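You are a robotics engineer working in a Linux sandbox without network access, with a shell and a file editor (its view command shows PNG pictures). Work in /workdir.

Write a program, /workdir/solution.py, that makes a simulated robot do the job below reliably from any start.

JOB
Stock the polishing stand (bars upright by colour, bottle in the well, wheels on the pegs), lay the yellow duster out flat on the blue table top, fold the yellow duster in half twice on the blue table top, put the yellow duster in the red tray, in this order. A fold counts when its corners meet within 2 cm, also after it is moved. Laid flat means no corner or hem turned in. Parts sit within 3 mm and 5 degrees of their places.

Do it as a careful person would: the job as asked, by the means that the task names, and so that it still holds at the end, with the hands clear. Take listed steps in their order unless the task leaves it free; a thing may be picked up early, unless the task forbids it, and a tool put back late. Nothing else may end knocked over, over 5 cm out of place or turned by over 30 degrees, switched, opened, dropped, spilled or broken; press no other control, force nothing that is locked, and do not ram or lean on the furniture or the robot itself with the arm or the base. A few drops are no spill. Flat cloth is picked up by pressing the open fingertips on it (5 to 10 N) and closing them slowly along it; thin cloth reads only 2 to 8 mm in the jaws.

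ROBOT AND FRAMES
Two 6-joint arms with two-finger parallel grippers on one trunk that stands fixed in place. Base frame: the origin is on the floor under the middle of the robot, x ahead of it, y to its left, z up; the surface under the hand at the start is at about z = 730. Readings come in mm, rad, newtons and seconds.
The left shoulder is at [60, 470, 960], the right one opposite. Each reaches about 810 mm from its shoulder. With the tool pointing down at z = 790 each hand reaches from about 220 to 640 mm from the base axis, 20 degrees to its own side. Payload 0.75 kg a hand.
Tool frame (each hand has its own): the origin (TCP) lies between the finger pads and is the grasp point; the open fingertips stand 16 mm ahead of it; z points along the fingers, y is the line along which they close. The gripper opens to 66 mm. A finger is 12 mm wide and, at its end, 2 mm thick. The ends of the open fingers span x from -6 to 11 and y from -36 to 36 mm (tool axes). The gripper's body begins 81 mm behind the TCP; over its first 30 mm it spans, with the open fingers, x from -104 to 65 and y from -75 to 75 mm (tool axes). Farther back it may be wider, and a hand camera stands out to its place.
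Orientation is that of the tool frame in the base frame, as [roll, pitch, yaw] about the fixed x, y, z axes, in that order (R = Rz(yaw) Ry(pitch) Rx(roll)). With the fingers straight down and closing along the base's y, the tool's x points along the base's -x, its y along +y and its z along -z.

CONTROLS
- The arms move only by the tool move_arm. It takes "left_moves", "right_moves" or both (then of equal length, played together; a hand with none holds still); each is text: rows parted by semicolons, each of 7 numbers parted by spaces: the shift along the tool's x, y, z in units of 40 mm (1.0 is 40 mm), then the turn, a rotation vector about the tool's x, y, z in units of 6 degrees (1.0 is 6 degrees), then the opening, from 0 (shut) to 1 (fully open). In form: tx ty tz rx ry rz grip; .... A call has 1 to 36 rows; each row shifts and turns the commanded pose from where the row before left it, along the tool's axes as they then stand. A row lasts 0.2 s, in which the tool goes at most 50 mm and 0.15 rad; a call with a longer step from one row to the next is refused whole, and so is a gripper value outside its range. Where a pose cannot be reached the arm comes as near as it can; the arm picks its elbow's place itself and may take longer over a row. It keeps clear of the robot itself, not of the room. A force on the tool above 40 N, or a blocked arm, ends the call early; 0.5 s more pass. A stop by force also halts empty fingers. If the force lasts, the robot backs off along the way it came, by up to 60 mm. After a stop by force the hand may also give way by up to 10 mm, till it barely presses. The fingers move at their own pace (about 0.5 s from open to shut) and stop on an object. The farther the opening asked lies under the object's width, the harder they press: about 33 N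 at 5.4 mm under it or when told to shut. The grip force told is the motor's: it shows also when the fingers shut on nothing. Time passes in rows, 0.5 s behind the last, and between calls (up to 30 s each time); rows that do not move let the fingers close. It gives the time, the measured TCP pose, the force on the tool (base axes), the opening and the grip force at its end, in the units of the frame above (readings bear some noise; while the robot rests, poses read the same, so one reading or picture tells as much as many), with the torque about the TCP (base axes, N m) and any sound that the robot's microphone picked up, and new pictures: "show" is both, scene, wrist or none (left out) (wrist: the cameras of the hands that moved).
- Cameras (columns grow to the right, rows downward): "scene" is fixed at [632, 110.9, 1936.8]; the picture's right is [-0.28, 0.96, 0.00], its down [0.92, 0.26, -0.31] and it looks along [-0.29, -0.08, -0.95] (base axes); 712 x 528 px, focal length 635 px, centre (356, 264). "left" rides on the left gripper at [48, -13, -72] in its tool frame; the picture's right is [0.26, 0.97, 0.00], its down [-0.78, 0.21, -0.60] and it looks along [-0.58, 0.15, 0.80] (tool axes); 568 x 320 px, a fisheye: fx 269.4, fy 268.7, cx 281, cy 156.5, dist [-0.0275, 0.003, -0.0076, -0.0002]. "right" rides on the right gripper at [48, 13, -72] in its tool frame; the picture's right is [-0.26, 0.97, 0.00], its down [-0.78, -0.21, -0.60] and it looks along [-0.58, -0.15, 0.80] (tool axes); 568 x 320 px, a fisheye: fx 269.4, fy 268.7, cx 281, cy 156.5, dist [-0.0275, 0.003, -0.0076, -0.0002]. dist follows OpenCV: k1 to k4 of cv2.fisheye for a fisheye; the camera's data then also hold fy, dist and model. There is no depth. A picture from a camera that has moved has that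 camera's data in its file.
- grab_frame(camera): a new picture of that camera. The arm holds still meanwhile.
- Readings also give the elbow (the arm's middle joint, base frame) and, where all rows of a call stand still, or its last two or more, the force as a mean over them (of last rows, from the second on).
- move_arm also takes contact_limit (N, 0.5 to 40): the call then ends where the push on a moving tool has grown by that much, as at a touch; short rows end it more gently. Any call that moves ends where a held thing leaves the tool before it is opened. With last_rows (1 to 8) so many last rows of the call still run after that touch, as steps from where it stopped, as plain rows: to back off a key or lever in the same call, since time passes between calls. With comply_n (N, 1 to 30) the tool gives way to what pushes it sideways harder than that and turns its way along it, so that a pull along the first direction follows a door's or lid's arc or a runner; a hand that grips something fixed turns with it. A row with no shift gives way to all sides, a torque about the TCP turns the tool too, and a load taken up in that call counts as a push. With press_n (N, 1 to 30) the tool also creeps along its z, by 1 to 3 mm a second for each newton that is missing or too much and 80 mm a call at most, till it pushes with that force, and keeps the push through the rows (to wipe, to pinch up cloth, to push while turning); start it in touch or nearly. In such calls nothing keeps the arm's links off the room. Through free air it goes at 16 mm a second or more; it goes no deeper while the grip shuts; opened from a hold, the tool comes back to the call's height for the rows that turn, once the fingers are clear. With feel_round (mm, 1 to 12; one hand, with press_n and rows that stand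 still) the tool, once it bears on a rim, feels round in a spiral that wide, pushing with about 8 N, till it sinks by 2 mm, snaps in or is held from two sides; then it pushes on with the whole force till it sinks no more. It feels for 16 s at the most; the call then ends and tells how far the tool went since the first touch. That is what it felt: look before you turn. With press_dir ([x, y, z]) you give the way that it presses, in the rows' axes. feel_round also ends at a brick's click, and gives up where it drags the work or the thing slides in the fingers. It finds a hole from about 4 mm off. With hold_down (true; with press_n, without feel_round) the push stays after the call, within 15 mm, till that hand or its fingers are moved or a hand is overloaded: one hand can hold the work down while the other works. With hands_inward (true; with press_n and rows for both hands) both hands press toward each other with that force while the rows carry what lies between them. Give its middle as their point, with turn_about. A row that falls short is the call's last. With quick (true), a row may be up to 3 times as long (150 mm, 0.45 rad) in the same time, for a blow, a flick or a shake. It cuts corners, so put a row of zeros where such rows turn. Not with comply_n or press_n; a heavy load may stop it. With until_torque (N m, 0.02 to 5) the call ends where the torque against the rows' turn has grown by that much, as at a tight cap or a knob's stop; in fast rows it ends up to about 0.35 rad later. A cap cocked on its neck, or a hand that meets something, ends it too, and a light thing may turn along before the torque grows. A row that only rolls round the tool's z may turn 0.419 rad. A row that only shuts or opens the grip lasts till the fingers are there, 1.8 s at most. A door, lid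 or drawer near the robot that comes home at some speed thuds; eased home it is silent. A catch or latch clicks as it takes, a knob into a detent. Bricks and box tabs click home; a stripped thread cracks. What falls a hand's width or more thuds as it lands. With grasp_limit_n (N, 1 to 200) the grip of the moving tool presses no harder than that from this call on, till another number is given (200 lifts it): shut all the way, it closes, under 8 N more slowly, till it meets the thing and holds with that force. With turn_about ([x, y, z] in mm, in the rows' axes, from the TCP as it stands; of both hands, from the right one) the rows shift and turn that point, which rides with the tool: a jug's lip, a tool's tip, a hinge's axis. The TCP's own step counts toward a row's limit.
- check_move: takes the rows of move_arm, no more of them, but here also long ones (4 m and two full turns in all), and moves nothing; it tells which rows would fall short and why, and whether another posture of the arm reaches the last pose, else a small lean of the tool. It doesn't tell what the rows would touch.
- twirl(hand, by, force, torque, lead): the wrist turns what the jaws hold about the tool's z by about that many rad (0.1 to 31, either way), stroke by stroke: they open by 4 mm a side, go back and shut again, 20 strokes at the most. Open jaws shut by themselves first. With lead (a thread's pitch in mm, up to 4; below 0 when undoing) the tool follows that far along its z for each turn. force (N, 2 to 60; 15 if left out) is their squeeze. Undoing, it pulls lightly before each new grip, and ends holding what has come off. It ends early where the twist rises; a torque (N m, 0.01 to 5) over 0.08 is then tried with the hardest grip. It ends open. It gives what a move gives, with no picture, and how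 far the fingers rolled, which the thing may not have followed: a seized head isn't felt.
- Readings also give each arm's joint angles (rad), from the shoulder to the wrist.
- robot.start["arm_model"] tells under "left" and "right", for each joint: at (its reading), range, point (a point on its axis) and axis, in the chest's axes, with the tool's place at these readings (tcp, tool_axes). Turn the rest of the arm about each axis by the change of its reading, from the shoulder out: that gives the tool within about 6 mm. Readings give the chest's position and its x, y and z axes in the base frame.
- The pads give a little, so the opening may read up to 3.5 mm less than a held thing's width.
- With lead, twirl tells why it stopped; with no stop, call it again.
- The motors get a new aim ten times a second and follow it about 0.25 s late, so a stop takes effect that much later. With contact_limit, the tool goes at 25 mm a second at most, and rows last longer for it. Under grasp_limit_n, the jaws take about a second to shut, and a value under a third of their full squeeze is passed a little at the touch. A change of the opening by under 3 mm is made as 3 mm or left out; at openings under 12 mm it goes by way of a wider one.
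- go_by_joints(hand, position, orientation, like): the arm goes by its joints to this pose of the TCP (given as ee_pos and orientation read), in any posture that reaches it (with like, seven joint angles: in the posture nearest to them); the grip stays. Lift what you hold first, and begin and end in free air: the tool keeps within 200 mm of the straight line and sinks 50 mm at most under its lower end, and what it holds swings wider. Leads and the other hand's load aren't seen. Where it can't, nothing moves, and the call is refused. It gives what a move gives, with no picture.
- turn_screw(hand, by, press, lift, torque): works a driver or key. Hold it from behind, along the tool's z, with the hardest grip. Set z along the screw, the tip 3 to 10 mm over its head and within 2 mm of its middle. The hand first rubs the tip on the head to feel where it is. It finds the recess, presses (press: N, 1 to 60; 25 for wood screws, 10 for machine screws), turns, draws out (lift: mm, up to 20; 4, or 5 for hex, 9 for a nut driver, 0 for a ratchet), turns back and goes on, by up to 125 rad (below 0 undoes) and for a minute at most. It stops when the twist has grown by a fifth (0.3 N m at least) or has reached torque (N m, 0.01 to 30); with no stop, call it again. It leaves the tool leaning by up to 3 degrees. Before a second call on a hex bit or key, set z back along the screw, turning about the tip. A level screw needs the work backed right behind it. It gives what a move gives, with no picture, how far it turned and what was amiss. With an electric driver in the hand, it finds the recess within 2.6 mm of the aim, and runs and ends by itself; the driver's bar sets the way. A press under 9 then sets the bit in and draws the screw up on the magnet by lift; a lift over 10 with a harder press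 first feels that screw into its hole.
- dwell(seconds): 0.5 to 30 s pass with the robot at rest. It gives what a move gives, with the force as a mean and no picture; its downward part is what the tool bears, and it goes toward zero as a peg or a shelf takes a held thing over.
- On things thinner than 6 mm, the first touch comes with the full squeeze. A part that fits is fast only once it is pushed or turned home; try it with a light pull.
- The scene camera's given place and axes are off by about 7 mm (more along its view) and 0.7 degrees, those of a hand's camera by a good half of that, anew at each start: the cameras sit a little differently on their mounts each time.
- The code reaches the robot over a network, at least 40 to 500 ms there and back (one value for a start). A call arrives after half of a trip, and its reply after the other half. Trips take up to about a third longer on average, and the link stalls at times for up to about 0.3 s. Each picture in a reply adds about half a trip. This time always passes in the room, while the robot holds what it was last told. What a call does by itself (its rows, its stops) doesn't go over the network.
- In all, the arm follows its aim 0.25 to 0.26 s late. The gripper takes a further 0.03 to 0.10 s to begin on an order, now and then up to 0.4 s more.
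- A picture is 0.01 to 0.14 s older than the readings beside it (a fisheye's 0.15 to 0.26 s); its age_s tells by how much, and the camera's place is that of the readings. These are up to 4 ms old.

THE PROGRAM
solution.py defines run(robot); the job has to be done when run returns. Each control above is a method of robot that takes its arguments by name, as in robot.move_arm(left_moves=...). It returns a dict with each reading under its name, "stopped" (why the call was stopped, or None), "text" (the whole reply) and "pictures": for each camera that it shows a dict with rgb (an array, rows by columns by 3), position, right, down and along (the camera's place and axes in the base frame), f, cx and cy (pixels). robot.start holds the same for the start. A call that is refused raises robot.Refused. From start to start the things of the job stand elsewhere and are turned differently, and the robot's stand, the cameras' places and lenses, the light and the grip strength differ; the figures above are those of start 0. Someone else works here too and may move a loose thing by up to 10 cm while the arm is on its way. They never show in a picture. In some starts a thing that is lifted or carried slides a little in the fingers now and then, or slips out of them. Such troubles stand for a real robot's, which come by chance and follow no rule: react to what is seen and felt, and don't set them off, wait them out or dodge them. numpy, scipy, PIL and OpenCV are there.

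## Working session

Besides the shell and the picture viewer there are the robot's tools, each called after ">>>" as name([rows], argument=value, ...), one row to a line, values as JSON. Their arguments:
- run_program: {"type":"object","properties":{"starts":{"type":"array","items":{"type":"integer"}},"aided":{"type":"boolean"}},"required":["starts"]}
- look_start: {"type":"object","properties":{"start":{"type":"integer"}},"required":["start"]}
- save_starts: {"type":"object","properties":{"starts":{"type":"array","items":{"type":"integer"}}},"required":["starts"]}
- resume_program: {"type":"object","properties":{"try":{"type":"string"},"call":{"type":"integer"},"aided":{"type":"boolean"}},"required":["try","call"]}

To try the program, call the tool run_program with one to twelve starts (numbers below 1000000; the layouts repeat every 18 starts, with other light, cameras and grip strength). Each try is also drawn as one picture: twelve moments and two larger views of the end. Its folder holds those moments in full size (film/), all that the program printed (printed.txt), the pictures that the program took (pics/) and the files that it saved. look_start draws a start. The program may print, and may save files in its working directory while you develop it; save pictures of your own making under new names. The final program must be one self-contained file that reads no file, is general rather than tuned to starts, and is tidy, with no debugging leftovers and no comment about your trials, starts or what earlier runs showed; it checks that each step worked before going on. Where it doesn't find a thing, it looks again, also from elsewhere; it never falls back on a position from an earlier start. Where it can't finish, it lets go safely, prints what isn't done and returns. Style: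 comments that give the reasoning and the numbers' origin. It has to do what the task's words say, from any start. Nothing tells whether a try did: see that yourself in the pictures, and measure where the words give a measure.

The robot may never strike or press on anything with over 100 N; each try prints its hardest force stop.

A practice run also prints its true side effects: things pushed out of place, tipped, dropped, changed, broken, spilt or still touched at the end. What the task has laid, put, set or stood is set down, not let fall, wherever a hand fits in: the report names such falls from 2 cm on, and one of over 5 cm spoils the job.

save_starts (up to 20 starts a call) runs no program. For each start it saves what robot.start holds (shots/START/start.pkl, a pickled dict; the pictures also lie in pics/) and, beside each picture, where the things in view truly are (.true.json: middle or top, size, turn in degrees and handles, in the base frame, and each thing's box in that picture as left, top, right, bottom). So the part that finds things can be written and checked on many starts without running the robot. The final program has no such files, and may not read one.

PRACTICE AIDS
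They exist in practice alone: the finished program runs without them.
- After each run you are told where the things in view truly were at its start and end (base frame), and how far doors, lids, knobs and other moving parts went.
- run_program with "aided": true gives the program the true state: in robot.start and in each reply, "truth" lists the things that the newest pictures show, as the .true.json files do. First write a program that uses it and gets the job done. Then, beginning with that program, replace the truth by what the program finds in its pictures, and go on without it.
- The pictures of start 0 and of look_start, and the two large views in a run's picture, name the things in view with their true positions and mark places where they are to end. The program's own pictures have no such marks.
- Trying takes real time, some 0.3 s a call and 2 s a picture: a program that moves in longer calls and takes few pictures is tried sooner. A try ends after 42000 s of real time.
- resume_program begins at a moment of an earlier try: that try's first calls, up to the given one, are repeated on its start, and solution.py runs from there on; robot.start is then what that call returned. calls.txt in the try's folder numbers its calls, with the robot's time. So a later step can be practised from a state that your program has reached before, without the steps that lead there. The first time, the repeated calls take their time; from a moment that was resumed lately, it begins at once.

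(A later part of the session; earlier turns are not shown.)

View /workdir/v/a.png

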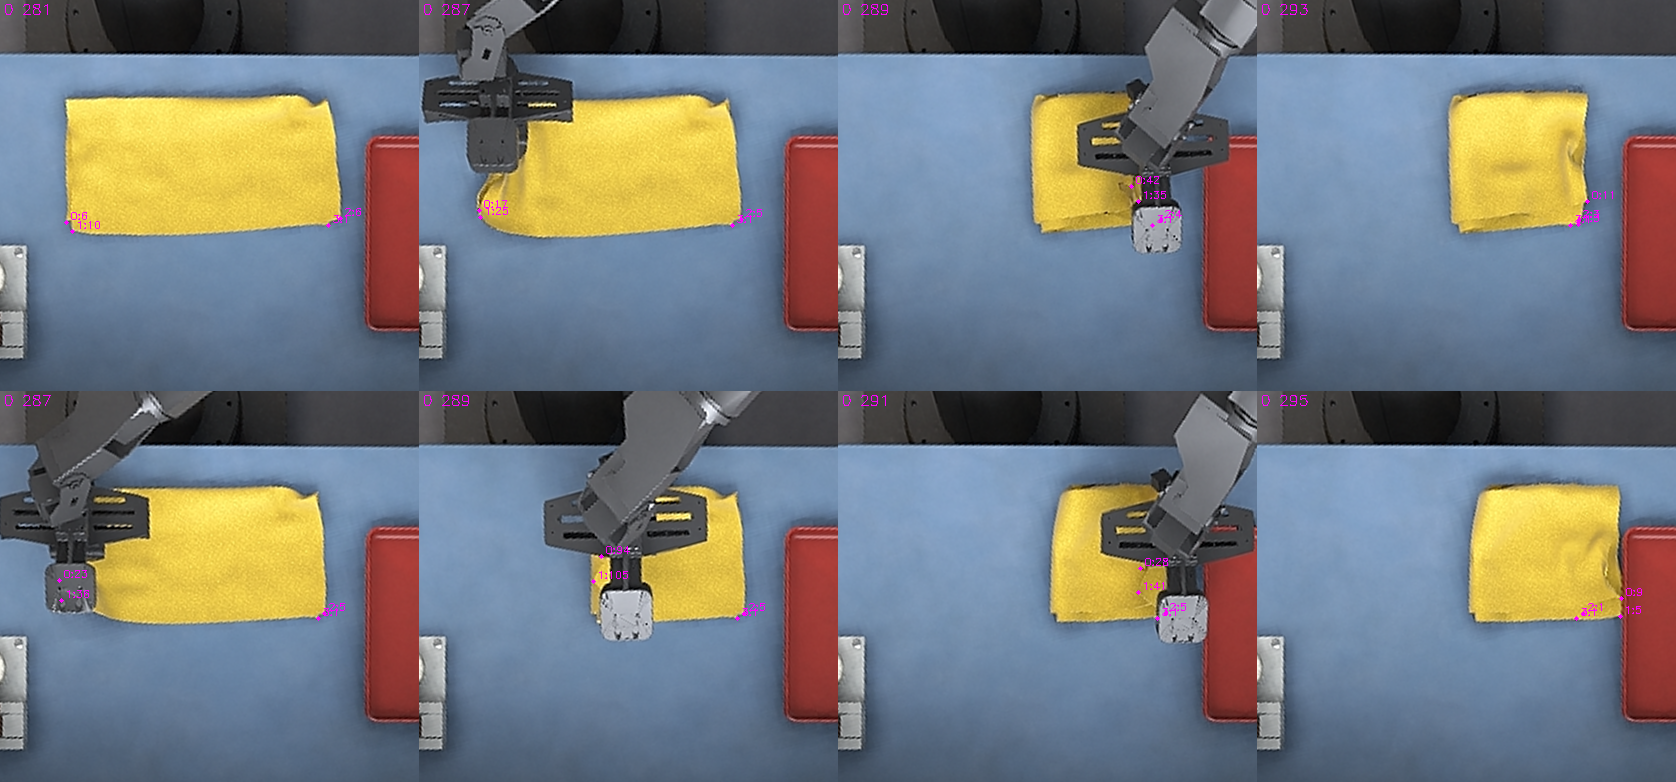

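```bash
cd /workdir
grep -h "FLAT" -B3 runs/045_start0/out.txt runs/045_start12/out.txt | cut -c1-220; grep -A14 "FLAT" runs/045_start0/out.txt | cut -c1-200;  grep -A14 "FLAT" runs/045_start12/out.txt | cut -c1-200; tail -4 runs/042_start16/out.txt | cut -c1-200; python3 dev/sv.py 3 1.3 045_start0:260 045_start12:276 020_start4:240
```

```text
[260 594s 1085w] SPREAD? CLOTH [[264, -89, 1], [545, -70, 6], [533, 223, 4], [248, 204, 1]] sides [282, 293, 286, 293] top 11.00 open 0.97
[260 594s 1085w] RECT [291.9 291.8] [6.8 2.8 5.5 3.9] 291.28 [(0.7, 0.3), (1.1, 0.6), (0.8, 0.8), (0.9, 0.9)] [(297, True), (285, True), (282, True), (292, True)]
[260 594s 1085w] CHECKPOINT 
[260 594s 1085w] FLAT
--
[361 850s 1983w] sheet CLOTH [[546, 69, 331], [429, 12, 234], [413, 68, 163], [427, 91, 348]] sides [162, 92, 187, 122] top 392.00 open 0.13
[365 862s 2021w] Traceback (most recent call last):
  File "solution.py", line 2378, in run
    cloth = w.spread(13); note('FLAT')
[260 594s 1085w] FLAT
[260 594s 1085w] spots [391.6 188.2] [402.  -54.1]
[264 605s 1097w] pressed left [392.6 186.6 732.3] [ 1.  -1.5  2.3] [-4.1  4.2 11.5] heading -86.44 lean 0.00
[265 614s 1132w] pinched left [ 2.1 -3.1  2.2] [-3.   2.1  9. ] 3.50
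[269 625s 1183w] pressed right [404.5 -51.  733.3] [2.4 3.  3.3] [-5.4 -6.5 10.3] heading 93.56 lean 0.00
[270 632s 1233w] pinched right [3.8 4.3 3.2] [-1.8 -3.1  9.1] 3.00
[271 632s 1236w] pinched! CLOTH [[282, -83, 1], [537, -56, 6], [508, 236, 4], [267, 214, 2]] sides [256, 293, 242, 297] top 24.00 open 0.86
[273 639s 1260w] hung! CLOTH [[520, -53, 1], [548, -42, 7], [529, 244, 20], [524, 225, 3]] sides [31, 287, 26, 278] top 146.00 open 0.12
[275 644s 1282w] laid CLOTH [[435, -57, 6], [446, -50, 10], [428, 243, 5], [436, 232, 1]] sides [14, 294, 14, 289] top 30.00 open 0.48
[280 659s 1302w] fold_across CLOTH [[435, -57, 6], [446, -50, 10], [431, 243, 6], [438, 231, 1]] sides [14, 293, 15, 288] top 27.00 open 0.51
[280 659s 1302w] RECT [[443.0, 240.0], [295.0, 238.0], [299.0, -59.0], [447.0, -57.0]] [148.5 296.5 148.5 296.5] [ 6.5  9.6  5.  10. ] 207.83
[280 659s 1302w] CHECKPOINT 
[280 659s 1302w] GAPS {(1, 0): 13, (3, 2): 14} (array([371. ,  90.5]), array([1., 0.]), array([148.5, 296.5]))
[283 668s 1308w] spot [371.1  88.4]
[287 678s 1319w] pressed left [371.   88.6 732.4] [-0.1  0.4  2.4] [-2.2  2.7 12.7] heading 0.81 lean 0.00
    cloth = w.spread(13); note('FLAT')
  File "solution.py", line 2198, in spread
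    raise Failed("the duster is not laid out flat")
<run_path>.Failed: the duster is not laid out flat

[355 753s 215w] hands [275.5 210.5 742.1] [281.4 -43.7 739.9]
[360 765s 230w] SPREAD? CLOTH [[248, 215, 1], [257, -71, 2], [534, -84, 1], [541, 206, 1]] sides [286, 277, 290, 293] top 15.00 open 0.98
[360 765s 230w] RECT [[256.0, 217.0], [249.0, -76.0], [536.0, -83.0], [543.0, 210.0]] [293.6 287.5 293.6 287.5] [6.1 7.  3.7 4.5] 290.47
[360 765s 230w] CHECKPOINT 
```

View /workdir/v/a.png

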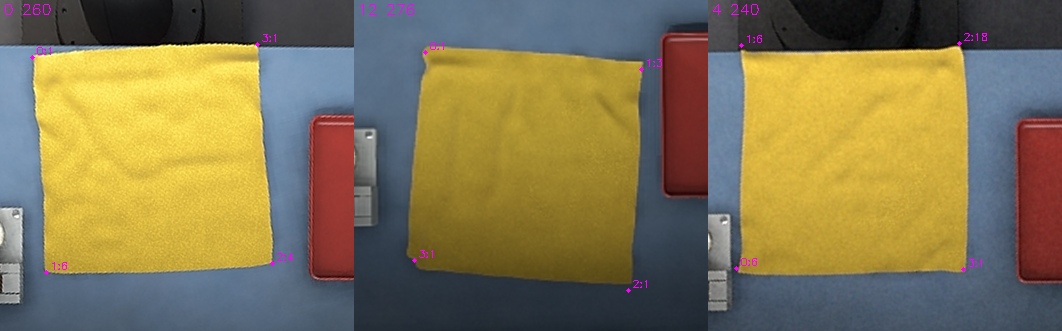

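```bash
cd /workdir; cat >> dev/resume.txt <<'E'
045_start0/ck260.pkl
045_start12/ck276.pkl
042_start16/ck360.pkl
E
python3 - <<'E'
s=open('dev/main_k1.py').read()
scoop=s[s.index('def scoop'):s.index('def fold2s')]
run=s[s.index('def run('):]
new='''
def rel(w, tag):
    cloth = w.duster(); t = true(w, 'yellow duster')[0]; c = np.array(t['own_corners']) - (0, 0, 730)
    note('=', tag, c.astype(int).tolist(), 'top', t['top_z'] - 730, {'%d%d' % (i, j): round(norm(c[i] - c[j])) for i in range(4) for j in range(i) if norm(c[i] - c[j]) < 90}, np.round(cloth.frame()[2]))
    checkpoint(w); return cloth
def both(w, stations, lean, speed):
    """stations: (x, y, z, yaw, apart, pitch)"""
    rows = paced(np.array([(*s[:3], 200 * s[3], s[4], 100 * s[5]) for s in stations]), speed)[1:]
    paths = {arm: [tips_at(r[:3] + side * r[4] / 2 * rot_z(r[3] / 200)[:, 1], r[3] / 200 - side * np.pi / 2, lean, side * r[5] / 100) for r in rows] for arm, side in zip(w.arms, (1, -1))}
    note('room', *(min(arm.room(p) for p in path) for arm, path in paths.items()), min(w.obstacles().clearance(p(hand_points(8))) for path in paths.values() for p in path))
    w.bear(paths)
def fold1(w, cloth, inset=24., span=36., tension=0., pitch=0., low=8., lean=6., endx=45., fwd=False, rel_=(24, 0, 0), dy=0.):
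    middle, ahead, _ = cloth.frame(); across = left_of(ahead)
    middle, width = cloth.chord(middle, across); lean *= DEG
    spots = {arm: cloth.chord(middle + side * (width / 2 - inset) * across, ahead)[0] for arm, side in zip(w.arms, (1, -1))}
    yaw = angle_of(spots[w.left] - spots[w.right]) - np.pi / 2
    for arm, side in zip(w.arms, (1, -1)): w.pinch(arm, tips_at(at(spots[arm], 0), yaw - side * np.pi / 2, lean), span)
    cloth_truth(w, 'pinched!')
    L, R = tips(w.left), tips(w.right); apart = norm(L - R); here = (L + R) / 2; yaw = angle_of(L - R) - np.pi / 2; ap = apart + tension
    H = HALF_HANG; run = H + 70; d = -1 if fwd else 1
    end = w.bed - (SIDE / 2 - endx) * X + (150 * X if fwd else 0)
    S = lambda xy, h, p=0.: (*at(xy, h), 0., ap, p * DEG)
    both(w, [(*here, yaw, apart, 0), (*at(here, 60), yaw, apart, 0), S(here, 150), S(end + d * (run - 10) * X - dy * Y, 160), S(end + d * run * X - dy * Y, H + 8)], lean, 15); cloth_truth(w, 'hung!')
    lay = laying(run, H); lay[-1] = (run, low)
    both(w, [S(end + d * run * X - dy * Y, H + 8)] + [S(end + d * (run - step) * X - dy * Y * (k < 1), h, d * pitch * min(1, k / 4)) for k, (step, h) in enumerate(lay)], lean, 17); cloth_truth(w, 'laid')
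    width, forward, rise = rel_; parts = np.linspace(0, 1, 4)[1:]
    w.play({arm: [arm.pose.moved(np.r_[-d * X * forward * p, rise * p]) for p in parts] for arm in w.arms}, {arm: np.maximum(13, width * parts) for arm in w.arms})
    w.play({arm: line(arm.pose, hovering(arm.pose, FLIGHT), 15) for arm in w.arms}); w.release()
    return rel(w, 'fold1')
def fold2(w, cloth, span=46, out=6., tilts=3., t=44., still=1., dx=0., top=100., side=-1, low=16., x=0., widths=None, free=(50, 25, 10), pitch=0.):
    arm = w.left; middle, ahead, size = cloth.frame(); across = side * left_of(ahead)
    middle, length = cloth.chord(middle + dx * ahead, across, 25)
    end, goal = middle + length / 2 * across, middle - (length / 2 - t) * across + x * ahead
    scoop(w, arm, end, -across, span, out, tilts, still, widths=widths); cloth_truth(w, 'pinched!')
    first = arm.pose; start = tips(arm)[:2]; axis = np.cross(-UP, np.r_[across, 0])
    rows = paced(np.array([(*tips(arm), 0)] + [(*at(start + p * (goal - start), h), 100 * pitch * DEG * min(1, p * 1.3)) for p, h in [(0.06, 0.3 * top), (0.25, 0.8 * top), (0.5, top), (0.75, 0.8 * top), (0.94, 0.4 * top), (1, low)]]), 15)[1:]
    path = [Pose(r[:3] - rot(-r[3] / 100 * axis) @ first.R @ PINCH, rot(-r[3] / 100 * axis) @ first.R) for r in rows]
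    note('room', min(arm.room(p) for p in path), path[-1].R[:, 2] * 10)
    w.bear({arm: path}); cloth_truth(w, 'laid')
    width, forward, rise = free; here = arm.pose; parts = np.linspace(0, 1, 5)[1:]
    w.play({arm: [here.moved(np.r_[-across * forward * p, rise * p]) for p in parts]}, {arm: np.maximum(13, width * parts)})
    w.go(arm, hovering(arm.pose, FLIGHT), speed=15); w.release()
    return rel(w, 'fold2')
def smooth(w, arm, pin, out, span=64, force=5, tilt=2.5):
    pose = w.pinch_pose(arm, pin + 25 * out, left_of(out), (0,), 64)
    way = pose.R[:, 1] * np.sign(pose.R[:2, 1] @ out); R = rot(tilt * DEG * np.cross(way, UP)) @ pose.R
    w.touch(arm, Pose(at(pin, 6) + 7 * way - R @ PINCH, R), 14, force); widths = np.arange(19, span + 1, 5.0)
    w.stroke(arm, [arm.pose.moved(way * (width - 14) / 2) for width in widths], widths, force)
    w.go(arm, hovering(arm.pose, FLIGHT), speed=15); w.park(arm); return rel(w, 'smooth')
def side_look(w, arm, spot, yaw, lean=45, dist=120):
    R = hand_turn(yaw * DEG, lean * DEG); sight = R @ unit(np.array([-0.4, 0, 0.92]))
    for d in range(dist, 300, 10):
        pose = Pose(at(spot, 5) - d * sight - R @ w.given[arm.name].p, R)
        if pose(hand_points(66))[:, 2].min() > TABLE_Z + 32 and arm.room(pose) > 0.02 and w.obstacles().clearance(pose(hand_points(66))) > 8:
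            w.fly(arm, pose, opening=66); w.look(arm); return
    note('no side look')
'''
open('dev/main_k2.py','w').write(scoop+new+run)
E
./b.sh main_k2; cat > dev/queue.txt <<'E'
c=fold1(w,cloth,36.5,46); m,a,s=c.frame(); side_look(w,w.right,m-s[1]/2*Y,90,60); w.park(); side_look(w,w.left,m+s[1]/2*Y,-90,60); w.park(); c=fold2(w,c)
c=fold1(w,cloth,24,36,pitch=30,endx=65,rel_=(30,10,0)); m,a,s=c.frame(); side_look(w,w.right,m-s[1]/2*Y,90,60); w.park(); side_look(w,w.left,m+s[1]/2*Y,-90,60); w.park(); c=fold2(w,c)
c=fold1(w,cloth,8,46,tension=4); m,a,s=c.frame(); side_look(w,w.right,m-s[1]/2*Y,90,60); w.park(); side_look(w,w.left,m+s[1]/2*Y,-90,60); w.park(); c=fold2(w,c)
E
cat > dev/fk.sh <<'E'
#!/bin/sh
for r in "$@"; do for d in /workdir/runs/$r*; do echo == ${d##*/}; grep -v "CHECKPOINT\|RECT\|File\|\^\|~\|pressed\|spot\|resumed\|\] start" $d/out.txt | sed -E 's/^\[([0-9]+) [^]]*\]/\1/; s/ +/ /g; s/, /,/g; s/CLOTH //; s/sides \[[^]]*\]//; s/open .*//; s/pinched (left|right) \[[^]]*\] \[[^]]*\]/\1 w/; s/m,a,s=c.frame.*w.park\(\);//' | tr -d "'" | cut -c1-150; done; done
E
chmod +x dev/fk.sh; grep -n "def hovering" -A5 src/50_stock.py
```

```text
34:def hovering(tool, height):
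35-    """The tool drawn back along the fingers till their tips are so high over the table."""
36-    tips = tool((TIP_X, 0, TIP))[2] - TABLE_Z
37-    return tool.backed(max(0.0, height - tips) / -tool.R[2, 2])
38-
39-
```

>>> resume_program(try="045_start0", call=260, aided=true)

```text
start 0: the program ran to its end; ended at 687 s after 33 calls; force stops 0; side effects: none; picture: runs/069_start0/film.png
truly, at the start (base frame, mm): compound bar middle [380.0, -221.0, 766.0], turned -118.0 degrees; compound bar middle [386.0, -277.0, 766.0], turned 44.0 degrees; compound bar middle [316.0, 28.0, 766.0], turned 109.0 degrees; felt wheel middle [332.0, -69.0, 739.0], turned 58.0 degrees; felt wheel middle [305.0, -216.0, 739.0], turned 76.0 degrees; felt wheel middle [303.0, -331.0, 739.0], turned 110.0 degrees; polish bottle middle [433.0, -381.0, 770.0], turned -48.0 degrees; yellow duster middle [505.0, 97.0, 750.0], its own corners [[527.0, 59.0, 731.0], [508.0, -37.0, 733.0], [458.0, 104.0, 799.0], [561.0, 197.0, 731.0]], 30% lying open; blue table top top [493.0, 80.0, 730.0], turned 90.0 degrees; red tray top [450.0, 375.0, 734.0], turned 90.0 degrees; red tray middle [450.0, 375.0, 742.0], turned -90.0 degrees
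truly, at the end (base frame, mm): compound bar middle [562.0, -142.0, 774.0], turned -91.0 degrees; compound bar middle [563.0, -201.0, 774.0], turned 90.0 degrees; compound bar middle [563.0, -263.0, 774.0], turned 90.0 degrees; felt wheel middle [500.0, -146.0, 747.0], turned 20.0 degrees; felt wheel middle [500.0, -314.0, 747.0], turned 47.0 degrees; felt wheel middle [500.0, -230.0, 747.0], turned 88.0 degrees; polish bottle middle [561.0, -330.0, 778.0], turned -1.0 degrees; yellow duster middle [378.0, 153.0, 736.0], its own corners [[423.0, 221.0, 743.0], [445.0, 226.0, 734.0], [445.0, 230.0, 732.0], [456.0, 214.0, 731.0]], 28% lying open; blue table top top [493.0, 80.0, 730.0], turned 90.0 degrees; red tray top [450.0, 375.0, 734.0], turned 90.0 degrees; brown spares box left lid wing middle [332.0, -685.0, 731.0], turned to 0.0 degrees (shut 90.0, open 0.0); white tray middle [192.0, 682.0, 740.0], turned 0.0 degrees; brown spares box lid middle [428.0, -688.0, 731.0], turned to 0.0 degrees (shut 90.0, open 0.0); brown spares box lid flap middle [428.0, -587.0, 731.0], turned to 0.0 degrees (shut 90.0, open 0.0); brown spares box left back ear middle [322.0, -795.0, 731.0], turned to 0.0 degrees (shut 90.0, open 0.0); brown spares box back wall middle [428.0, -795.0, 731.0], turned to -0.0 degrees (shut 90.0, open 0.0)
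truly, parts that move: brown spares box left lid wing turns from 90 (shut) to 0 (open) degrees: 0 at the start, 0 to 0 on the way, 0 at the end; brown spares box lid flap turns from 90 (shut) to 0 (open) degrees: 0 at the start, 0 to 0 on the way, 0 at the end; brown spares box lid turns from 90 (shut) to 0 (open) degrees: 0 at the start, 0 to 0 on the way, 0 at the end; brown spares box left back ear turns from 90 (shut) to 0 (open) degrees: 0 at the start, 0 to 0 on the way, 0 at the end; brown spares box back wall turns from 90 (shut) to 0 (open) degrees: -0 at the start, -0 to -0 on the way, -0 at the end; brown spares box right lid wing turns from 90 (shut) to 0 (open) degrees: 0 at the start, 0 to 0 on the way, 0 at the end
```

>>> resume_program(try="045_start0", call=260, aided=true)

```text
start 0: the program ran to its end; ended at 685 s after 33 calls; force stops 0; side effects: none; picture: runs/070_start0/film.png
truly, at the start (base frame, mm): compound bar middle [380.0, -221.0, 766.0], turned -118.0 degrees; compound bar middle [386.0, -277.0, 766.0], turned 44.0 degrees; compound bar middle [316.0, 28.0, 766.0], turned 109.0 degrees; felt wheel middle [332.0, -69.0, 739.0], turned 58.0 degrees; felt wheel middle [305.0, -216.0, 739.0], turned 76.0 degrees; felt wheel middle [303.0, -331.0, 739.0], turned 110.0 degrees; polish bottle middle [433.0, -381.0, 770.0], turned -48.0 degrees; yellow duster middle [505.0, 97.0, 750.0], its own corners [[527.0, 59.0, 731.0], [508.0, -37.0, 733.0], [458.0, 104.0, 799.0], [561.0, 197.0, 731.0]], 30% lying open; blue table top top [493.0, 80.0, 730.0], turned 90.0 degrees; red tray top [450.0, 375.0, 734.0], turned 90.0 degrees; red tray middle [450.0, 375.0, 742.0], turned -90.0 degrees
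truly, at the end (base frame, mm): compound bar middle [562.0, -142.0, 774.0], turned -91.0 degrees; compound bar middle [563.0, -201.0, 774.0], turned 90.0 degrees; compound bar middle [563.0, -263.0, 774.0], turned 90.0 degrees; felt wheel middle [500.0, -146.0, 747.0], turned 20.0 degrees; felt wheel middle [500.0, -314.0, 747.0], turned 47.0 degrees; felt wheel middle [500.0, -230.0, 747.0], turned 88.0 degrees; polish bottle middle [561.0, -330.0, 778.0], turned -1.0 degrees; yellow duster middle [404.0, 158.0, 738.0], its own corners [[458.0, 154.0, 751.0], [472.0, 222.0, 735.0], [476.0, 252.0, 734.0], [477.0, 232.0, 731.0]], 31% lying open; blue table top top [493.0, 80.0, 730.0], turned 90.0 degrees; red tray top [450.0, 375.0, 734.0], turned 90.0 degrees; brown spares box left lid wing middle [332.0, -685.0, 731.0], turned to 0.0 degrees (shut 90.0, open 0.0); white tray middle [192.0, 682.0, 740.0], turned 0.0 degrees; brown spares box lid middle [428.0, -688.0, 731.0], turned to 0.0 degrees (shut 90.0, open 0.0); brown spares box lid flap middle [428.0, -587.0, 731.0], turned to 0.0 degrees (shut 90.0, open 0.0); brown spares box left back ear middle [322.0, -795.0, 731.0], turned to 0.0 degrees (shut 90.0, open 0.0); clothes brush middle [202.0, 870.0, 778.0], turned 14.0 degrees
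truly, parts that move: brown spares box left lid wing turns from 90 (shut) to 0 (open) degrees: 0 at the start, 0 to 0 on the way, 0 at the end; brown spares box lid flap turns from 90 (shut) to 0 (open) degrees: 0 at the start, 0 to 0 on the way, 0 at the end; brown spares box lid turns from 90 (shut) to 0 (open) degrees: 0 at the start, 0 to 0 on the way, 0 at the end; brown spares box left back ear turns from 90 (shut) to 0 (open) degrees: 0 at the start, 0 to 0 on the way, 0 at the end; brown spares box back wall turns from 90 (shut) to 0 (open) degrees: -0 at the start, -0 to -0 on the way, -0 at the end; brown spares box right lid wing turns from 90 (shut) to 0 (open) degrees: 0 at the start, 0 to 0 on the way, 0 at the end
```

>>> resume_program(try="045_start0", call=260, aided=true)

```text
start 0: the program ran to its end; ended at 689 s after 33 calls; force stops 0; side effects: none; picture: runs/071_start0/film.png
truly, at the start (base frame, mm): compound bar middle [380.0, -221.0, 766.0], turned -118.0 degrees; compound bar middle [386.0, -277.0, 766.0], turned 44.0 degrees; compound bar middle [316.0, 28.0, 766.0], turned 109.0 degrees; felt wheel middle [332.0, -69.0, 739.0], turned 58.0 degrees; felt wheel middle [305.0, -216.0, 739.0], turned 76.0 degrees; felt wheel middle [303.0, -331.0, 739.0], turned 110.0 degrees; polish bottle middle [433.0, -381.0, 770.0], turned -48.0 degrees; yellow duster middle [505.0, 97.0, 750.0], its own corners [[527.0, 59.0, 731.0], [508.0, -37.0, 733.0], [458.0, 104.0, 799.0], [561.0, 197.0, 731.0]], 30% lying open; blue table top top [493.0, 80.0, 730.0], turned 90.0 degrees; red tray top [450.0, 375.0, 734.0], turned 90.0 degrees; red tray middle [450.0, 375.0, 742.0], turned -90.0 degrees
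truly, at the end (base frame, mm): compound bar middle [562.0, -142.0, 774.0], turned -91.0 degrees; compound bar middle [563.0, -201.0, 774.0], turned 90.0 degrees; compound bar middle [563.0, -263.0, 774.0], turned 90.0 degrees; felt wheel middle [500.0, -146.0, 747.0], turned 20.0 degrees; felt wheel middle [500.0, -314.0, 747.0], turned 47.0 degrees; felt wheel middle [500.0, -230.0, 747.0], turned 88.0 degrees; polish bottle middle [561.0, -330.0, 778.0], turned -1.0 degrees; yellow duster middle [381.0, 131.0, 736.0], its own corners [[454.0, 93.0, 772.0], [442.0, 214.0, 734.0], [449.0, 214.0, 732.0], [435.0, 217.0, 731.0]], 27% lying open; blue table top top [493.0, 80.0, 730.0], turned 90.0 degrees; red tray top [450.0, 375.0, 734.0], turned 90.0 degrees; brown spares box left lid wing middle [332.0, -685.0, 731.0], turned to 0.0 degrees (shut 90.0, open 0.0); white tray middle [192.0, 682.0, 740.0], turned 0.0 degrees; brown spares box lid middle [428.0, -688.0, 731.0], turned to 0.0 degrees (shut 90.0, open 0.0); brown spares box lid flap middle [428.0, -587.0, 731.0], turned to 0.0 degrees (shut 90.0, open 0.0); brown spares box left back ear middle [322.0, -795.0, 731.0], turned to 0.0 degrees (shut 90.0, open 0.0); clothes brush middle [202.0, 870.0, 778.0], turned 14.0 degrees
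truly, parts that move: brown spares box left lid wing turns from 90 (shut) to 0 (open) degrees: 0 at the start, 0 to 0 on the way, 0 at the end; brown spares box lid flap turns from 90 (shut) to 0 (open) degrees: 0 at the start, 0 to 0 on the way, 0 at the end; brown spares box lid turns from 90 (shut) to 0 (open) degrees: 0 at the start, 0 to 0 on the way, 0 at the end; brown spares box left back ear turns from 90 (shut) to 0 (open) degrees: 0 at the start, 0 to 0 on the way, 0 at the end; brown spares box back wall turns from 90 (shut) to 0 (open) degrees: -0 at the start, -0 to -0 on the way, -0 at the end; brown spares box right lid wing turns from 90 (shut) to 0 (open) degrees: 0 at the start, 0 to 0 on the way, 0 at the end
```

```bash
cd /workdir; dev/fk.sh 069 070 071; ls runs/069*/v*
```

```text
== 069_start0
260 JOB c=fold1(w,cloth,36.5,46);  c=fold2(w,c)
266 left w 7.40
271 right w 1.90
272 pinched! [[282,-85,1],[535,-61,6],[509,231,3],[267,211,2]]  top 26.00 
272 room 0.47 -0.27 56.71
274 hung! [[468,-70,7],[504,-40,5],[505,216,21],[514,185,1]]  top 147.00 
274 room 0.35 -0.27 53.74
276 laid [[429,-74,7],[444,-59,6],[442,234,4],[454,217,1]]  top 34.00 
281 = fold1 [[426,-75,7],[442,-59,6],[442,233,4],[454,216,1]] top 30.00 {10: 23,32: 21} [148. 303.]
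281 no side look
281 no side look
286 left w 4.50
287 pinched! [[397,-70,19],[427,-67,28],[441,218,5],[452,203,1]]  top 28.00 
287 room 0.14 [ 4.2 -0. -9.1]
289 laid [[408,171,29],[425,164,42],[444,233,5],[455,217,1]]  top 42.00 
293 = fold2 [[423,221,13],[445,226,4],[445,230,2],[456,214,1]] top 45.00 {10: 24,20: 26,21: 4,30: 36,31: 17,32: 19} [148. 155.]
== 070_start0
260 JOB c=fold1(w,cloth,24,36,pitch=30,endx=65,rel_=(30,10,0));  c=fold2(w,c)
266 left w 4.30
271 right w 2.20
272 pinched! [[281,-85,2],[536,-59,6],[513,233,4],[271,212,2]]  top 22.00 
272 room 0.42 -0.27 53.31
274 hung! [[483,-62,5],[514,-26,5],[533,221,22],[527,199,3]]  top 145.00 
274 room 0.14 -0.27 19.24
276 laid [[464,-57,7],[467,-36,15],[465,238,2],[466,216,1]]  top 34.00 
281 = fold1 [[458,-56,7],[463,-34,15],[473,238,3],[474,216,1]] top 24.00 {10: 24,32: 22} [143. 297.]
281 no side look
281 no side look
286 left w 9.00
287 pinched! [[437,-60,19],[459,-35,31],[471,228,3],[472,206,1]]  top 31.00 
287 room 0.14 [ 3.3 -0.1 -9.4]
289 laid [[457,157,23],[468,215,26],[475,255,3],[477,233,1]]  top 46.00 
293 = fold2 [[458,154,21],[472,222,5],[476,252,4],[477,232,1]] top 47.00 {10: 71,21: 30,30: 83,31: 12,32: 20} [148. 182.]
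== 071_start0
260 JOB c=fold1(w,cloth,8,46,tension=4);  c=fold2(w,c)
266 left w 2.20
271 right w 2.90
272 pinched! [[281,-89,2],[538,-67,6],[522,226,3],[266,208,2]]  top 18.00 
272 room 0.47 -0.27 52.60
274 hung! [[491,-62,7],[509,-44,8],[519,214,3],[506,214,5]]  top 144.00 
274 room 0.31 -0.27 47.62
276 laid [[446,-65,6],[449,-54,13],[452,228,4],[438,232,1]]  top 28.00 
281 = fold1 [[447,-66,6],[449,-55,14],[449,227,3],[435,231,1]] top 16.00 {10: 14,32: 15} [149. 297.]
281 no side look
281 no side look
286 left w 8.30
287 pinched! [[413,-63,36],[433,-48,44],[448,213,3],[434,216,1]]  top 44.00 
287 room 0.13 [ 4.3 0.1 -9. ]
289 laid [[420,54,41],[434,176,35],[449,217,4],[436,220,1]]  top 41.00 
293 = fold2 [[454,93,42],[442,214,4],[449,214,2],[435,217,1]] top 42.00 {21: 7,31: 8,32: 14} [150. 159.]
runs/069_start0/v261.pkl
runs/069_start0/v272.pkl
runs/069_start0/v274.pkl
runs/069_start0/v276.pkl
runs/069_start0/v281.pkl
runs/069_start0/v287.pkl
runs/069_start0/v289.pkl
runs/069_start0/v293.pkl
```

```bash
cd /workdir; ls runs | tail -4; cat dev/queue.txt; python3 dev/sv.py 5 1.3 069:272,274,281,287,293 071:272,274,281,287,293
```

```text
068_start0
069_start0
070_start0
071_start0
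```

View /workdir/v/a.png

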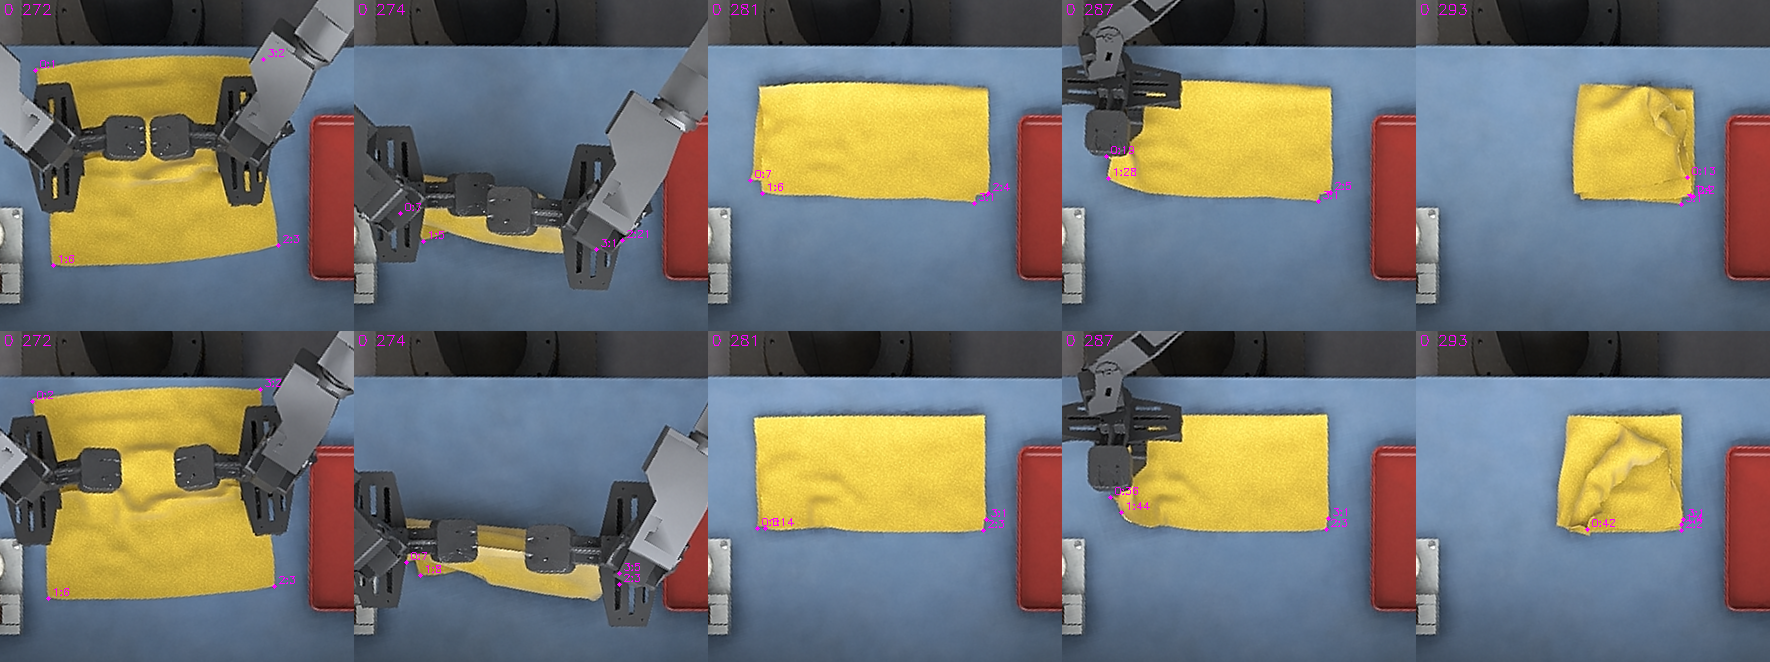

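```bash
cd /workdir
python3 - <<'E'
s=open('dev/main_k2.py').read()
a=s.index('def both'); b=s.index('def fold2(')
s=s[:a]+'''def fold1(w, cloth, inset=8., span=46., tension=4., low=8., endx=45., sweep=70., bias=0.):
    middle, ahead, _ = cloth.frame(); across = left_of(ahead)
    middle, width = cloth.chord(middle, across)
    spots = {arm: cloth.chord(middle + side * (width / 2 - 24) * across, ahead)[0] + bias * ahead for arm, side in zip(w.arms, (1, -1))}
    spots = {arm: cloth.nearest(spots[arm] + side * 24 * across) for arm, side in zip(w.arms, (1, -1))} if 0 else {arm: spots[arm] + side * across * ((cloth.chord(spots[arm], across, 20)[0] - spots[arm]) @ across * side + cloth.chord(spots[arm], across, 20)[1] / 2 - inset) for arm, side in zip(w.arms, (1, -1))}
    pair = w.best_pair(*(w.pinch_options(arm, spot, across, (0,), span) for arm, spot in spots.items()))
    apart = w.pinch_both(*pair[1:], span) + tension
    end, run = w.bed - (SIDE / 2 - endx) * X, HALF_HANG + sweep
    w.carry_both([at(middle, 150), at(end + (run - 10) * X, 160), at(end + run * X, HALF_HANG + 8)], apart, 15)
    lay = laying(run, HALF_HANG); lay[-1] = (run, low)
    w.carry_both([at(end + (run - step) * X, height) for step, height in lay], apart, 17)
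    w.let_go(*w.arms); w.release()
    return rel(w, 'fold1')
FL = dict(tilts=(4, 4, -15, -30, -25, -10, 0), widths=[40, 37, 34, 31, 28, 25, 22, 19, 16, 13, 0, 0])
'''+s[b:]
open('dev/main_k2.py','w').write(s)
E
./b.sh main_k2; cat > dev/queue.txt <<'E'
c=fold1(w,cloth); c=fold2(w,c,**FL)
c=fold1(w,cloth,8,56,0); c=fold2(w,c,span=44,**FL)
c=fold1(w,cloth,12,40,6,bias=4); c=fold2(w,c,side=1,**FL)
E
```

```text
(no output)
```

>>> resume_program(try="045_start0", call=260, aided=true)

```text
start 0: the program ran to its end; ended at 673 s after 23 calls; force stops 0; side effects: duster is still touched; picture: runs/072_start0/film.png
truly, at the start (base frame, mm): compound bar middle [380.0, -221.0, 766.0], turned -118.0 degrees; compound bar middle [386.0, -277.0, 766.0], turned 44.0 degrees; compound bar middle [316.0, 28.0, 766.0], turned 109.0 degrees; felt wheel middle [332.0, -69.0, 739.0], turned 58.0 degrees; felt wheel middle [305.0, -216.0, 739.0], turned 76.0 degrees; felt wheel middle [303.0, -331.0, 739.0], turned 110.0 degrees; polish bottle middle [433.0, -381.0, 770.0], turned -48.0 degrees; yellow duster middle [505.0, 97.0, 750.0], its own corners [[527.0, 59.0, 731.0], [508.0, -37.0, 733.0], [458.0, 104.0, 799.0], [561.0, 197.0, 731.0]], 30% lying open; blue table top top [493.0, 80.0, 730.0], turned 90.0 degrees; red tray top [450.0, 375.0, 734.0], turned 90.0 degrees; red tray middle [450.0, 375.0, 742.0], turned -90.0 degrees
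truly, at the end (base frame, mm): compound bar middle [562.0, -142.0, 774.0], turned -91.0 degrees; compound bar middle [563.0, -201.0, 774.0], turned 90.0 degrees; compound bar middle [563.0, -263.0, 774.0], turned 90.0 degrees; felt wheel middle [500.0, -146.0, 747.0], turned 20.0 degrees; felt wheel middle [500.0, -314.0, 747.0], turned 47.0 degrees; felt wheel middle [500.0, -230.0, 747.0], turned 88.0 degrees; polish bottle middle [561.0, -330.0, 778.0], turned -1.0 degrees; yellow duster middle [377.0, 67.0, 733.0], its own corners [[443.0, -80.0, 736.0], [445.0, -73.0, 742.0], [445.0, 213.0, 734.0], [439.0, 214.0, 731.0]], 50% lying open; blue table top top [493.0, 80.0, 730.0], turned 90.0 degrees; red tray top [450.0, 375.0, 734.0], turned 90.0 degrees; brown spares box left lid wing middle [332.0, -685.0, 731.0], turned to 0.0 degrees (shut 90.0, open 0.0); brown spares box lid middle [428.0, -688.0, 731.0], turned to 0.0 degrees (shut 90.0, open 0.0); brown spares box lid flap middle [428.0, -587.0, 731.0], turned to 0.0 degrees (shut 90.0, open 0.0); brown spares box left back ear middle [322.0, -795.0, 731.0], turned to 0.0 degrees (shut 90.0, open 0.0); brown spares box back wall middle [428.0, -795.0, 731.0], turned to -0.0 degrees (shut 90.0, open 0.0); brown spares box right lid wing middle [524.0, -685.0, 731.0], turned to 0.0 degrees (shut 90.0, open 0.0)
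truly, parts that move: brown spares box left lid wing turns from 90 (shut) to 0 (open) degrees: 0 at the start, 0 to 0 on the way, 0 at the end; brown spares box lid flap turns from 90 (shut) to 0 (open) degrees: 0 at the start, 0 to 0 on the way, 0 at the end; brown spares box lid turns from 90 (shut) to 0 (open) degrees: 0 at the start, 0 to 0 on the way, 0 at the end; brown spares box left back ear turns from 90 (shut) to 0 (open) degrees: 0 at the start, 0 to 0 on the way, 0 at the end; brown spares box back wall turns from 90 (shut) to 0 (open) degrees: -0 at the start, -0 to -0 on the way, -0 at the end; brown spares box right lid wing turns from 90 (shut) to 0 (open) degrees: 0 at the start, 0 to 0 on the way, 0 at the end
```

>>> resume_program(try="045_start0", call=260, aided=true)

```text
start 0: the program ran to its end; ended at 660 s after 18 calls; force stops 0; side effects: none; picture: runs/073_start0/film.png
truly, at the start (base frame, mm): compound bar middle [380.0, -221.0, 766.0], turned -118.0 degrees; compound bar middle [386.0, -277.0, 766.0], turned 44.0 degrees; compound bar middle [316.0, 28.0, 766.0], turned 109.0 degrees; felt wheel middle [332.0, -69.0, 739.0], turned 58.0 degrees; felt wheel middle [305.0, -216.0, 739.0], turned 76.0 degrees; felt wheel middle [303.0, -331.0, 739.0], turned 110.0 degrees; polish bottle middle [433.0, -381.0, 770.0], turned -48.0 degrees; yellow duster middle [505.0, 97.0, 750.0], its own corners [[527.0, 59.0, 731.0], [508.0, -37.0, 733.0], [458.0, 104.0, 799.0], [561.0, 197.0, 731.0]], 30% lying open; blue table top top [493.0, 80.0, 730.0], turned 90.0 degrees; red tray top [450.0, 375.0, 734.0], turned 90.0 degrees; red tray middle [450.0, 375.0, 742.0], turned -90.0 degrees
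truly, at the end (base frame, mm): compound bar middle [562.0, -142.0, 774.0], turned -91.0 degrees; compound bar middle [563.0, -201.0, 774.0], turned 90.0 degrees; compound bar middle [563.0, -263.0, 774.0], turned 90.0 degrees; felt wheel middle [500.0, -146.0, 747.0], turned 20.0 degrees; felt wheel middle [500.0, -314.0, 747.0], turned 47.0 degrees; felt wheel middle [500.0, -230.0, 747.0], turned 88.0 degrees; polish bottle middle [561.0, -330.0, 778.0], turned -1.0 degrees; yellow duster middle [371.0, 77.0, 734.0], its own corners [[441.0, -77.0, 737.0], [430.0, -61.0, 742.0], [425.0, 228.0, 735.0], [374.0, 183.0, 731.0]], 50% lying open; blue table top top [493.0, 80.0, 730.0], turned 90.0 degrees; red tray top [450.0, 375.0, 734.0], turned 90.0 degrees; brown spares box left lid wing middle [332.0, -685.0, 731.0], turned to 0.0 degrees (shut 90.0, open 0.0); white tray middle [192.0, 682.0, 740.0], turned 0.0 degrees; brown spares box lid flap middle [428.0, -587.0, 731.0], turned to 0.0 degrees (shut 90.0, open 0.0); brown spares box lid middle [428.0, -688.0, 731.0], turned to 0.0 degrees (shut 90.0, open 0.0); brown spares box left back ear middle [322.0, -795.0, 731.0], turned to 0.0 degrees (shut 90.0, open 0.0); clothes brush middle [202.0, 870.0, 778.0], turned 14.0 degrees
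truly, parts that move: brown spares box left lid wing turns from 90 (shut) to 0 (open) degrees: 0 at the start, 0 to 0 on the way, 0 at the end; brown spares box lid flap turns from 90 (shut) to 0 (open) degrees: 0 at the start, 0 to 0 on the way, 0 at the end; brown spares box lid turns from 90 (shut) to 0 (open) degrees: 0 at the start, 0 to 0 on the way, 0 at the end; brown spares box left back ear turns from 90 (shut) to 0 (open) degrees: 0 at the start, 0 to 0 on the way, 0 at the end; brown spares box back wall turns from 90 (shut) to 0 (open) degrees: -0 at the start, -0 to -0 on the way, -0 at the end
```

>>> resume_program(try="045_start0", call=260, aided=true)

```text
start 0: the program ran to its end; ended at 689 s after 30 calls; force stops 0; side effects: none; picture: runs/074_start0/film.png
truly, at the start (base frame, mm): compound bar middle [380.0, -221.0, 766.0], turned -118.0 degrees; compound bar middle [386.0, -277.0, 766.0], turned 44.0 degrees; compound bar middle [316.0, 28.0, 766.0], turned 109.0 degrees; felt wheel middle [332.0, -69.0, 739.0], turned 58.0 degrees; felt wheel middle [305.0, -216.0, 739.0], turned 76.0 degrees; felt wheel middle [303.0, -331.0, 739.0], turned 110.0 degrees; polish bottle middle [433.0, -381.0, 770.0], turned -48.0 degrees; yellow duster middle [505.0, 97.0, 750.0], its own corners [[527.0, 59.0, 731.0], [508.0, -37.0, 733.0], [458.0, 104.0, 799.0], [561.0, 197.0, 731.0]], 30% lying open; blue table top top [493.0, 80.0, 730.0], turned 90.0 degrees; red tray top [450.0, 375.0, 734.0], turned 90.0 degrees; red tray middle [450.0, 375.0, 742.0], turned -90.0 degrees
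truly, at the end (base frame, mm): compound bar middle [562.0, -142.0, 774.0], turned -91.0 degrees; compound bar middle [563.0, -201.0, 774.0], turned 90.0 degrees; compound bar middle [563.0, -263.0, 774.0], turned 90.0 degrees; felt wheel middle [500.0, -146.0, 747.0], turned 20.0 degrees; felt wheel middle [500.0, -314.0, 747.0], turned 47.0 degrees; felt wheel middle [500.0, -230.0, 747.0], turned 88.0 degrees; polish bottle middle [561.0, -330.0, 778.0], turned -1.0 degrees; yellow duster middle [380.0, 25.0, 737.0], its own corners [[442.0, -90.0, 736.0], [450.0, -68.0, 738.0], [403.0, -47.0, 755.0], [461.0, 138.0, 731.0]], 37% lying open; blue table top top [493.0, 80.0, 730.0], turned 90.0 degrees; red tray top [450.0, 375.0, 734.0], turned 90.0 degrees; brown spares box left lid wing middle [332.0, -685.0, 731.0], turned to 0.0 degrees (shut 90.0, open 0.0); white tray middle [192.0, 682.0, 740.0], turned 0.0 degrees; brown spares box lid middle [428.0, -688.0, 731.0], turned to 0.0 degrees (shut 90.0, open 0.0); brown spares box lid flap middle [428.0, -587.0, 731.0], turned to 0.0 degrees (shut 90.0, open 0.0); brown spares box left back ear middle [322.0, -795.0, 731.0], turned to 0.0 degrees (shut 90.0, open 0.0); brown spares box back wall middle [428.0, -795.0, 731.0], turned to -0.0 degrees (shut 90.0, open 0.0)
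truly, parts that move: brown spares box left lid wing turns from 90 (shut) to 0 (open) degrees: 0 at the start, 0 to 0 on the way, 0 at the end; brown spares box lid flap turns from 90 (shut) to 0 (open) degrees: 0 at the start, 0 to 0 on the way, 0 at the end; brown spares box lid turns from 90 (shut) to 0 (open) degrees: 0 at the start, 0 to 0 on the way, 0 at the end; brown spares box left back ear turns from 90 (shut) to 0 (open) degrees: 0 at the start, 0 to 0 on the way, 0 at the end; brown spares box back wall turns from 90 (shut) to 0 (open) degrees: -0 at the start, -0 to -0 on the way, -0 at the end; brown spares box right lid wing turns from 90 (shut) to 0 (open) degrees: 0 at the start, 0 to 0 on the way, 0 at the end
```

```bash
cd /workdir; dev/fk.sh 072 073 074
```

```text
== 072_start0
260 JOB c=fold1(w,cloth); c=fold2(w,c,**FL)
266 left w 2.90
271 right w 2.90
278 = fold1 [[442,-68,6],[443,-61,12],[448,227,4],[442,229,1]] top 18.00 {10: 9,32: 7} [148. 295.]
283 left w 0.00
283 Traceback (most recent call last):
 exec(job,globals(),dict(w=w,cloth=cloth))
 scoop(w,arm,end,-across,span,out,tilts,still,widths=widths); cloth_truth(w,pinched!)
 w.stroke(arm,path,widths,force); note(pinched,arm.name,arm.pose.p - first.p,arm.force,arm.width); w.check_hold(arm)
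 raise Lost
<run_path>.Lost

== 073_start0
260 JOB c=fold1(w,cloth,8,56,0); c=fold2(w,c,span=44,**FL)
266 left w 2.60
271 right w 3.50
278 = fold1 [[441,-77,7],[430,-61,12],[425,228,5],[374,183,1]] top 21.00 {10: 20,32: 68} [149. 303.]
278 Traceback (most recent call last):
 exec(job,globals(),dict(w=w,cloth=cloth))
 scoop(w,arm,end,-across,span,out,tilts,still,widths=widths); cloth_truth(w,pinched!)
 level = next(p for _,p in options if min(arm.room(hovering(pose(p,pin,span,t),h)) for t in tilts for h in (0,75)) > 0.02)
StopIteration

== 074_start0
260 JOB c=fold1(w,cloth,12,40,6,bias=4); c=fold2(w,c,side=1,**FL)
266 left w 2.60
271 right w 2.70
278 = fold1 [[437,-77,6],[446,-56,9],[433,237,5],[453,219,1]] top 18.00 {10: 23,32: 27} [147. 305.]
283 left w 2.60
284 pinched! [[436,-79,6],[445,-59,9],[424,220,5],[460,210,1]]  top 24.00 
284 room 0.06 [ 0.3 -0.1 -10. ]
286 laid [[442,-86,6],[450,-64,9],[405,-4,5],[456,143,1]]  top 41.00 
290 = fold2 [[442,-90,6],[450,-68,8],[403,-47,25],[461,138,1]] top 41.00 {10: 23,20: 61,21: 54} [146. 218.]
```

```bash
cd /workdir
cat > dev/t40.py <<'E'
import re,glob,numpy as np,ast
seen=set(); out=[]
for f in sorted(glob.glob('/workdir/runs/*/out.txt')):
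    for l in open(f):
        m=re.search(r'CLOTH (\[\[.*?\]\])',l)
        if not m or m.group(1) in seen: continue
        seen.add(m.group(1)); c=np.array(ast.literal_eval(m.group(1)),float)
        for k in range(4):
            a,o,b=c[k-1],c[k-2],c[k-3]
            u,v=(a-o)[:2],(b-o)[:2]; lu,lv=np.linalg.norm(u),np.linalg.norm(v)
            if max(a[2],o[2],b[2])<9 and min(lu,lv)>283 and abs(u@v)/lu/lv<0.035:
                d=o[:2]+u+v-c[k,:2]; out.append((k,round(d@u/lu),round(d@v/lv),int(c[k,2]),round(lu),round(lv),f.split('/')[-2]))
last=None
for o in sorted(out,key=lambda o:(o[0]%2,np.hypot(o[1],o[2]))):
    if np.hypot(o[1],o[2])>9 and np.hypot(o[1],o[2])<130 and (last is None or o[:4]!=last[:4]): print(o[:4],end=' ')
    last=o
print(); print(np.percentile([o[4] for o in out],[10,50,90,100]))
E
python3 dev/t40.py; ls runs/046*/v*
```

```text
(2, 1, 9, 10) (2, 0, 10, 3) (2, 0, 11, 18) (1, 10, 0, 3) (1, 4, 12, 3) (1, 16, 4, 2) (3, 18, 3, 1) (3, 30, 35, 2) (3, 36, 41, 2) 
[283.1 286.  293.  293. ]
runs/046_start0/v281.pkl
runs/046_start0/v283.pkl
runs/046_start0/v285.pkl
runs/046_start0/v287.pkl
runs/046_start0/v289.pkl
runs/046_start0/v291.pkl
runs/046_start0/v298.pkl
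runs/046_start0/v300.pkl
runs/046_start0/v302.pkl
runs/046_start0/v306.pkl
runs/046_start0/v308.pkl
runs/046_start0/v310.pkl
runs/046_start0/v312.pkl
runs/046_start0/v314.pkl
runs/046_start0/v316.pkl
```

```bash
cd /workdir; python3 dev/raw.py 2 1.5 046:283,291 2>&1 | tail -1
```

```text
(no output)
```

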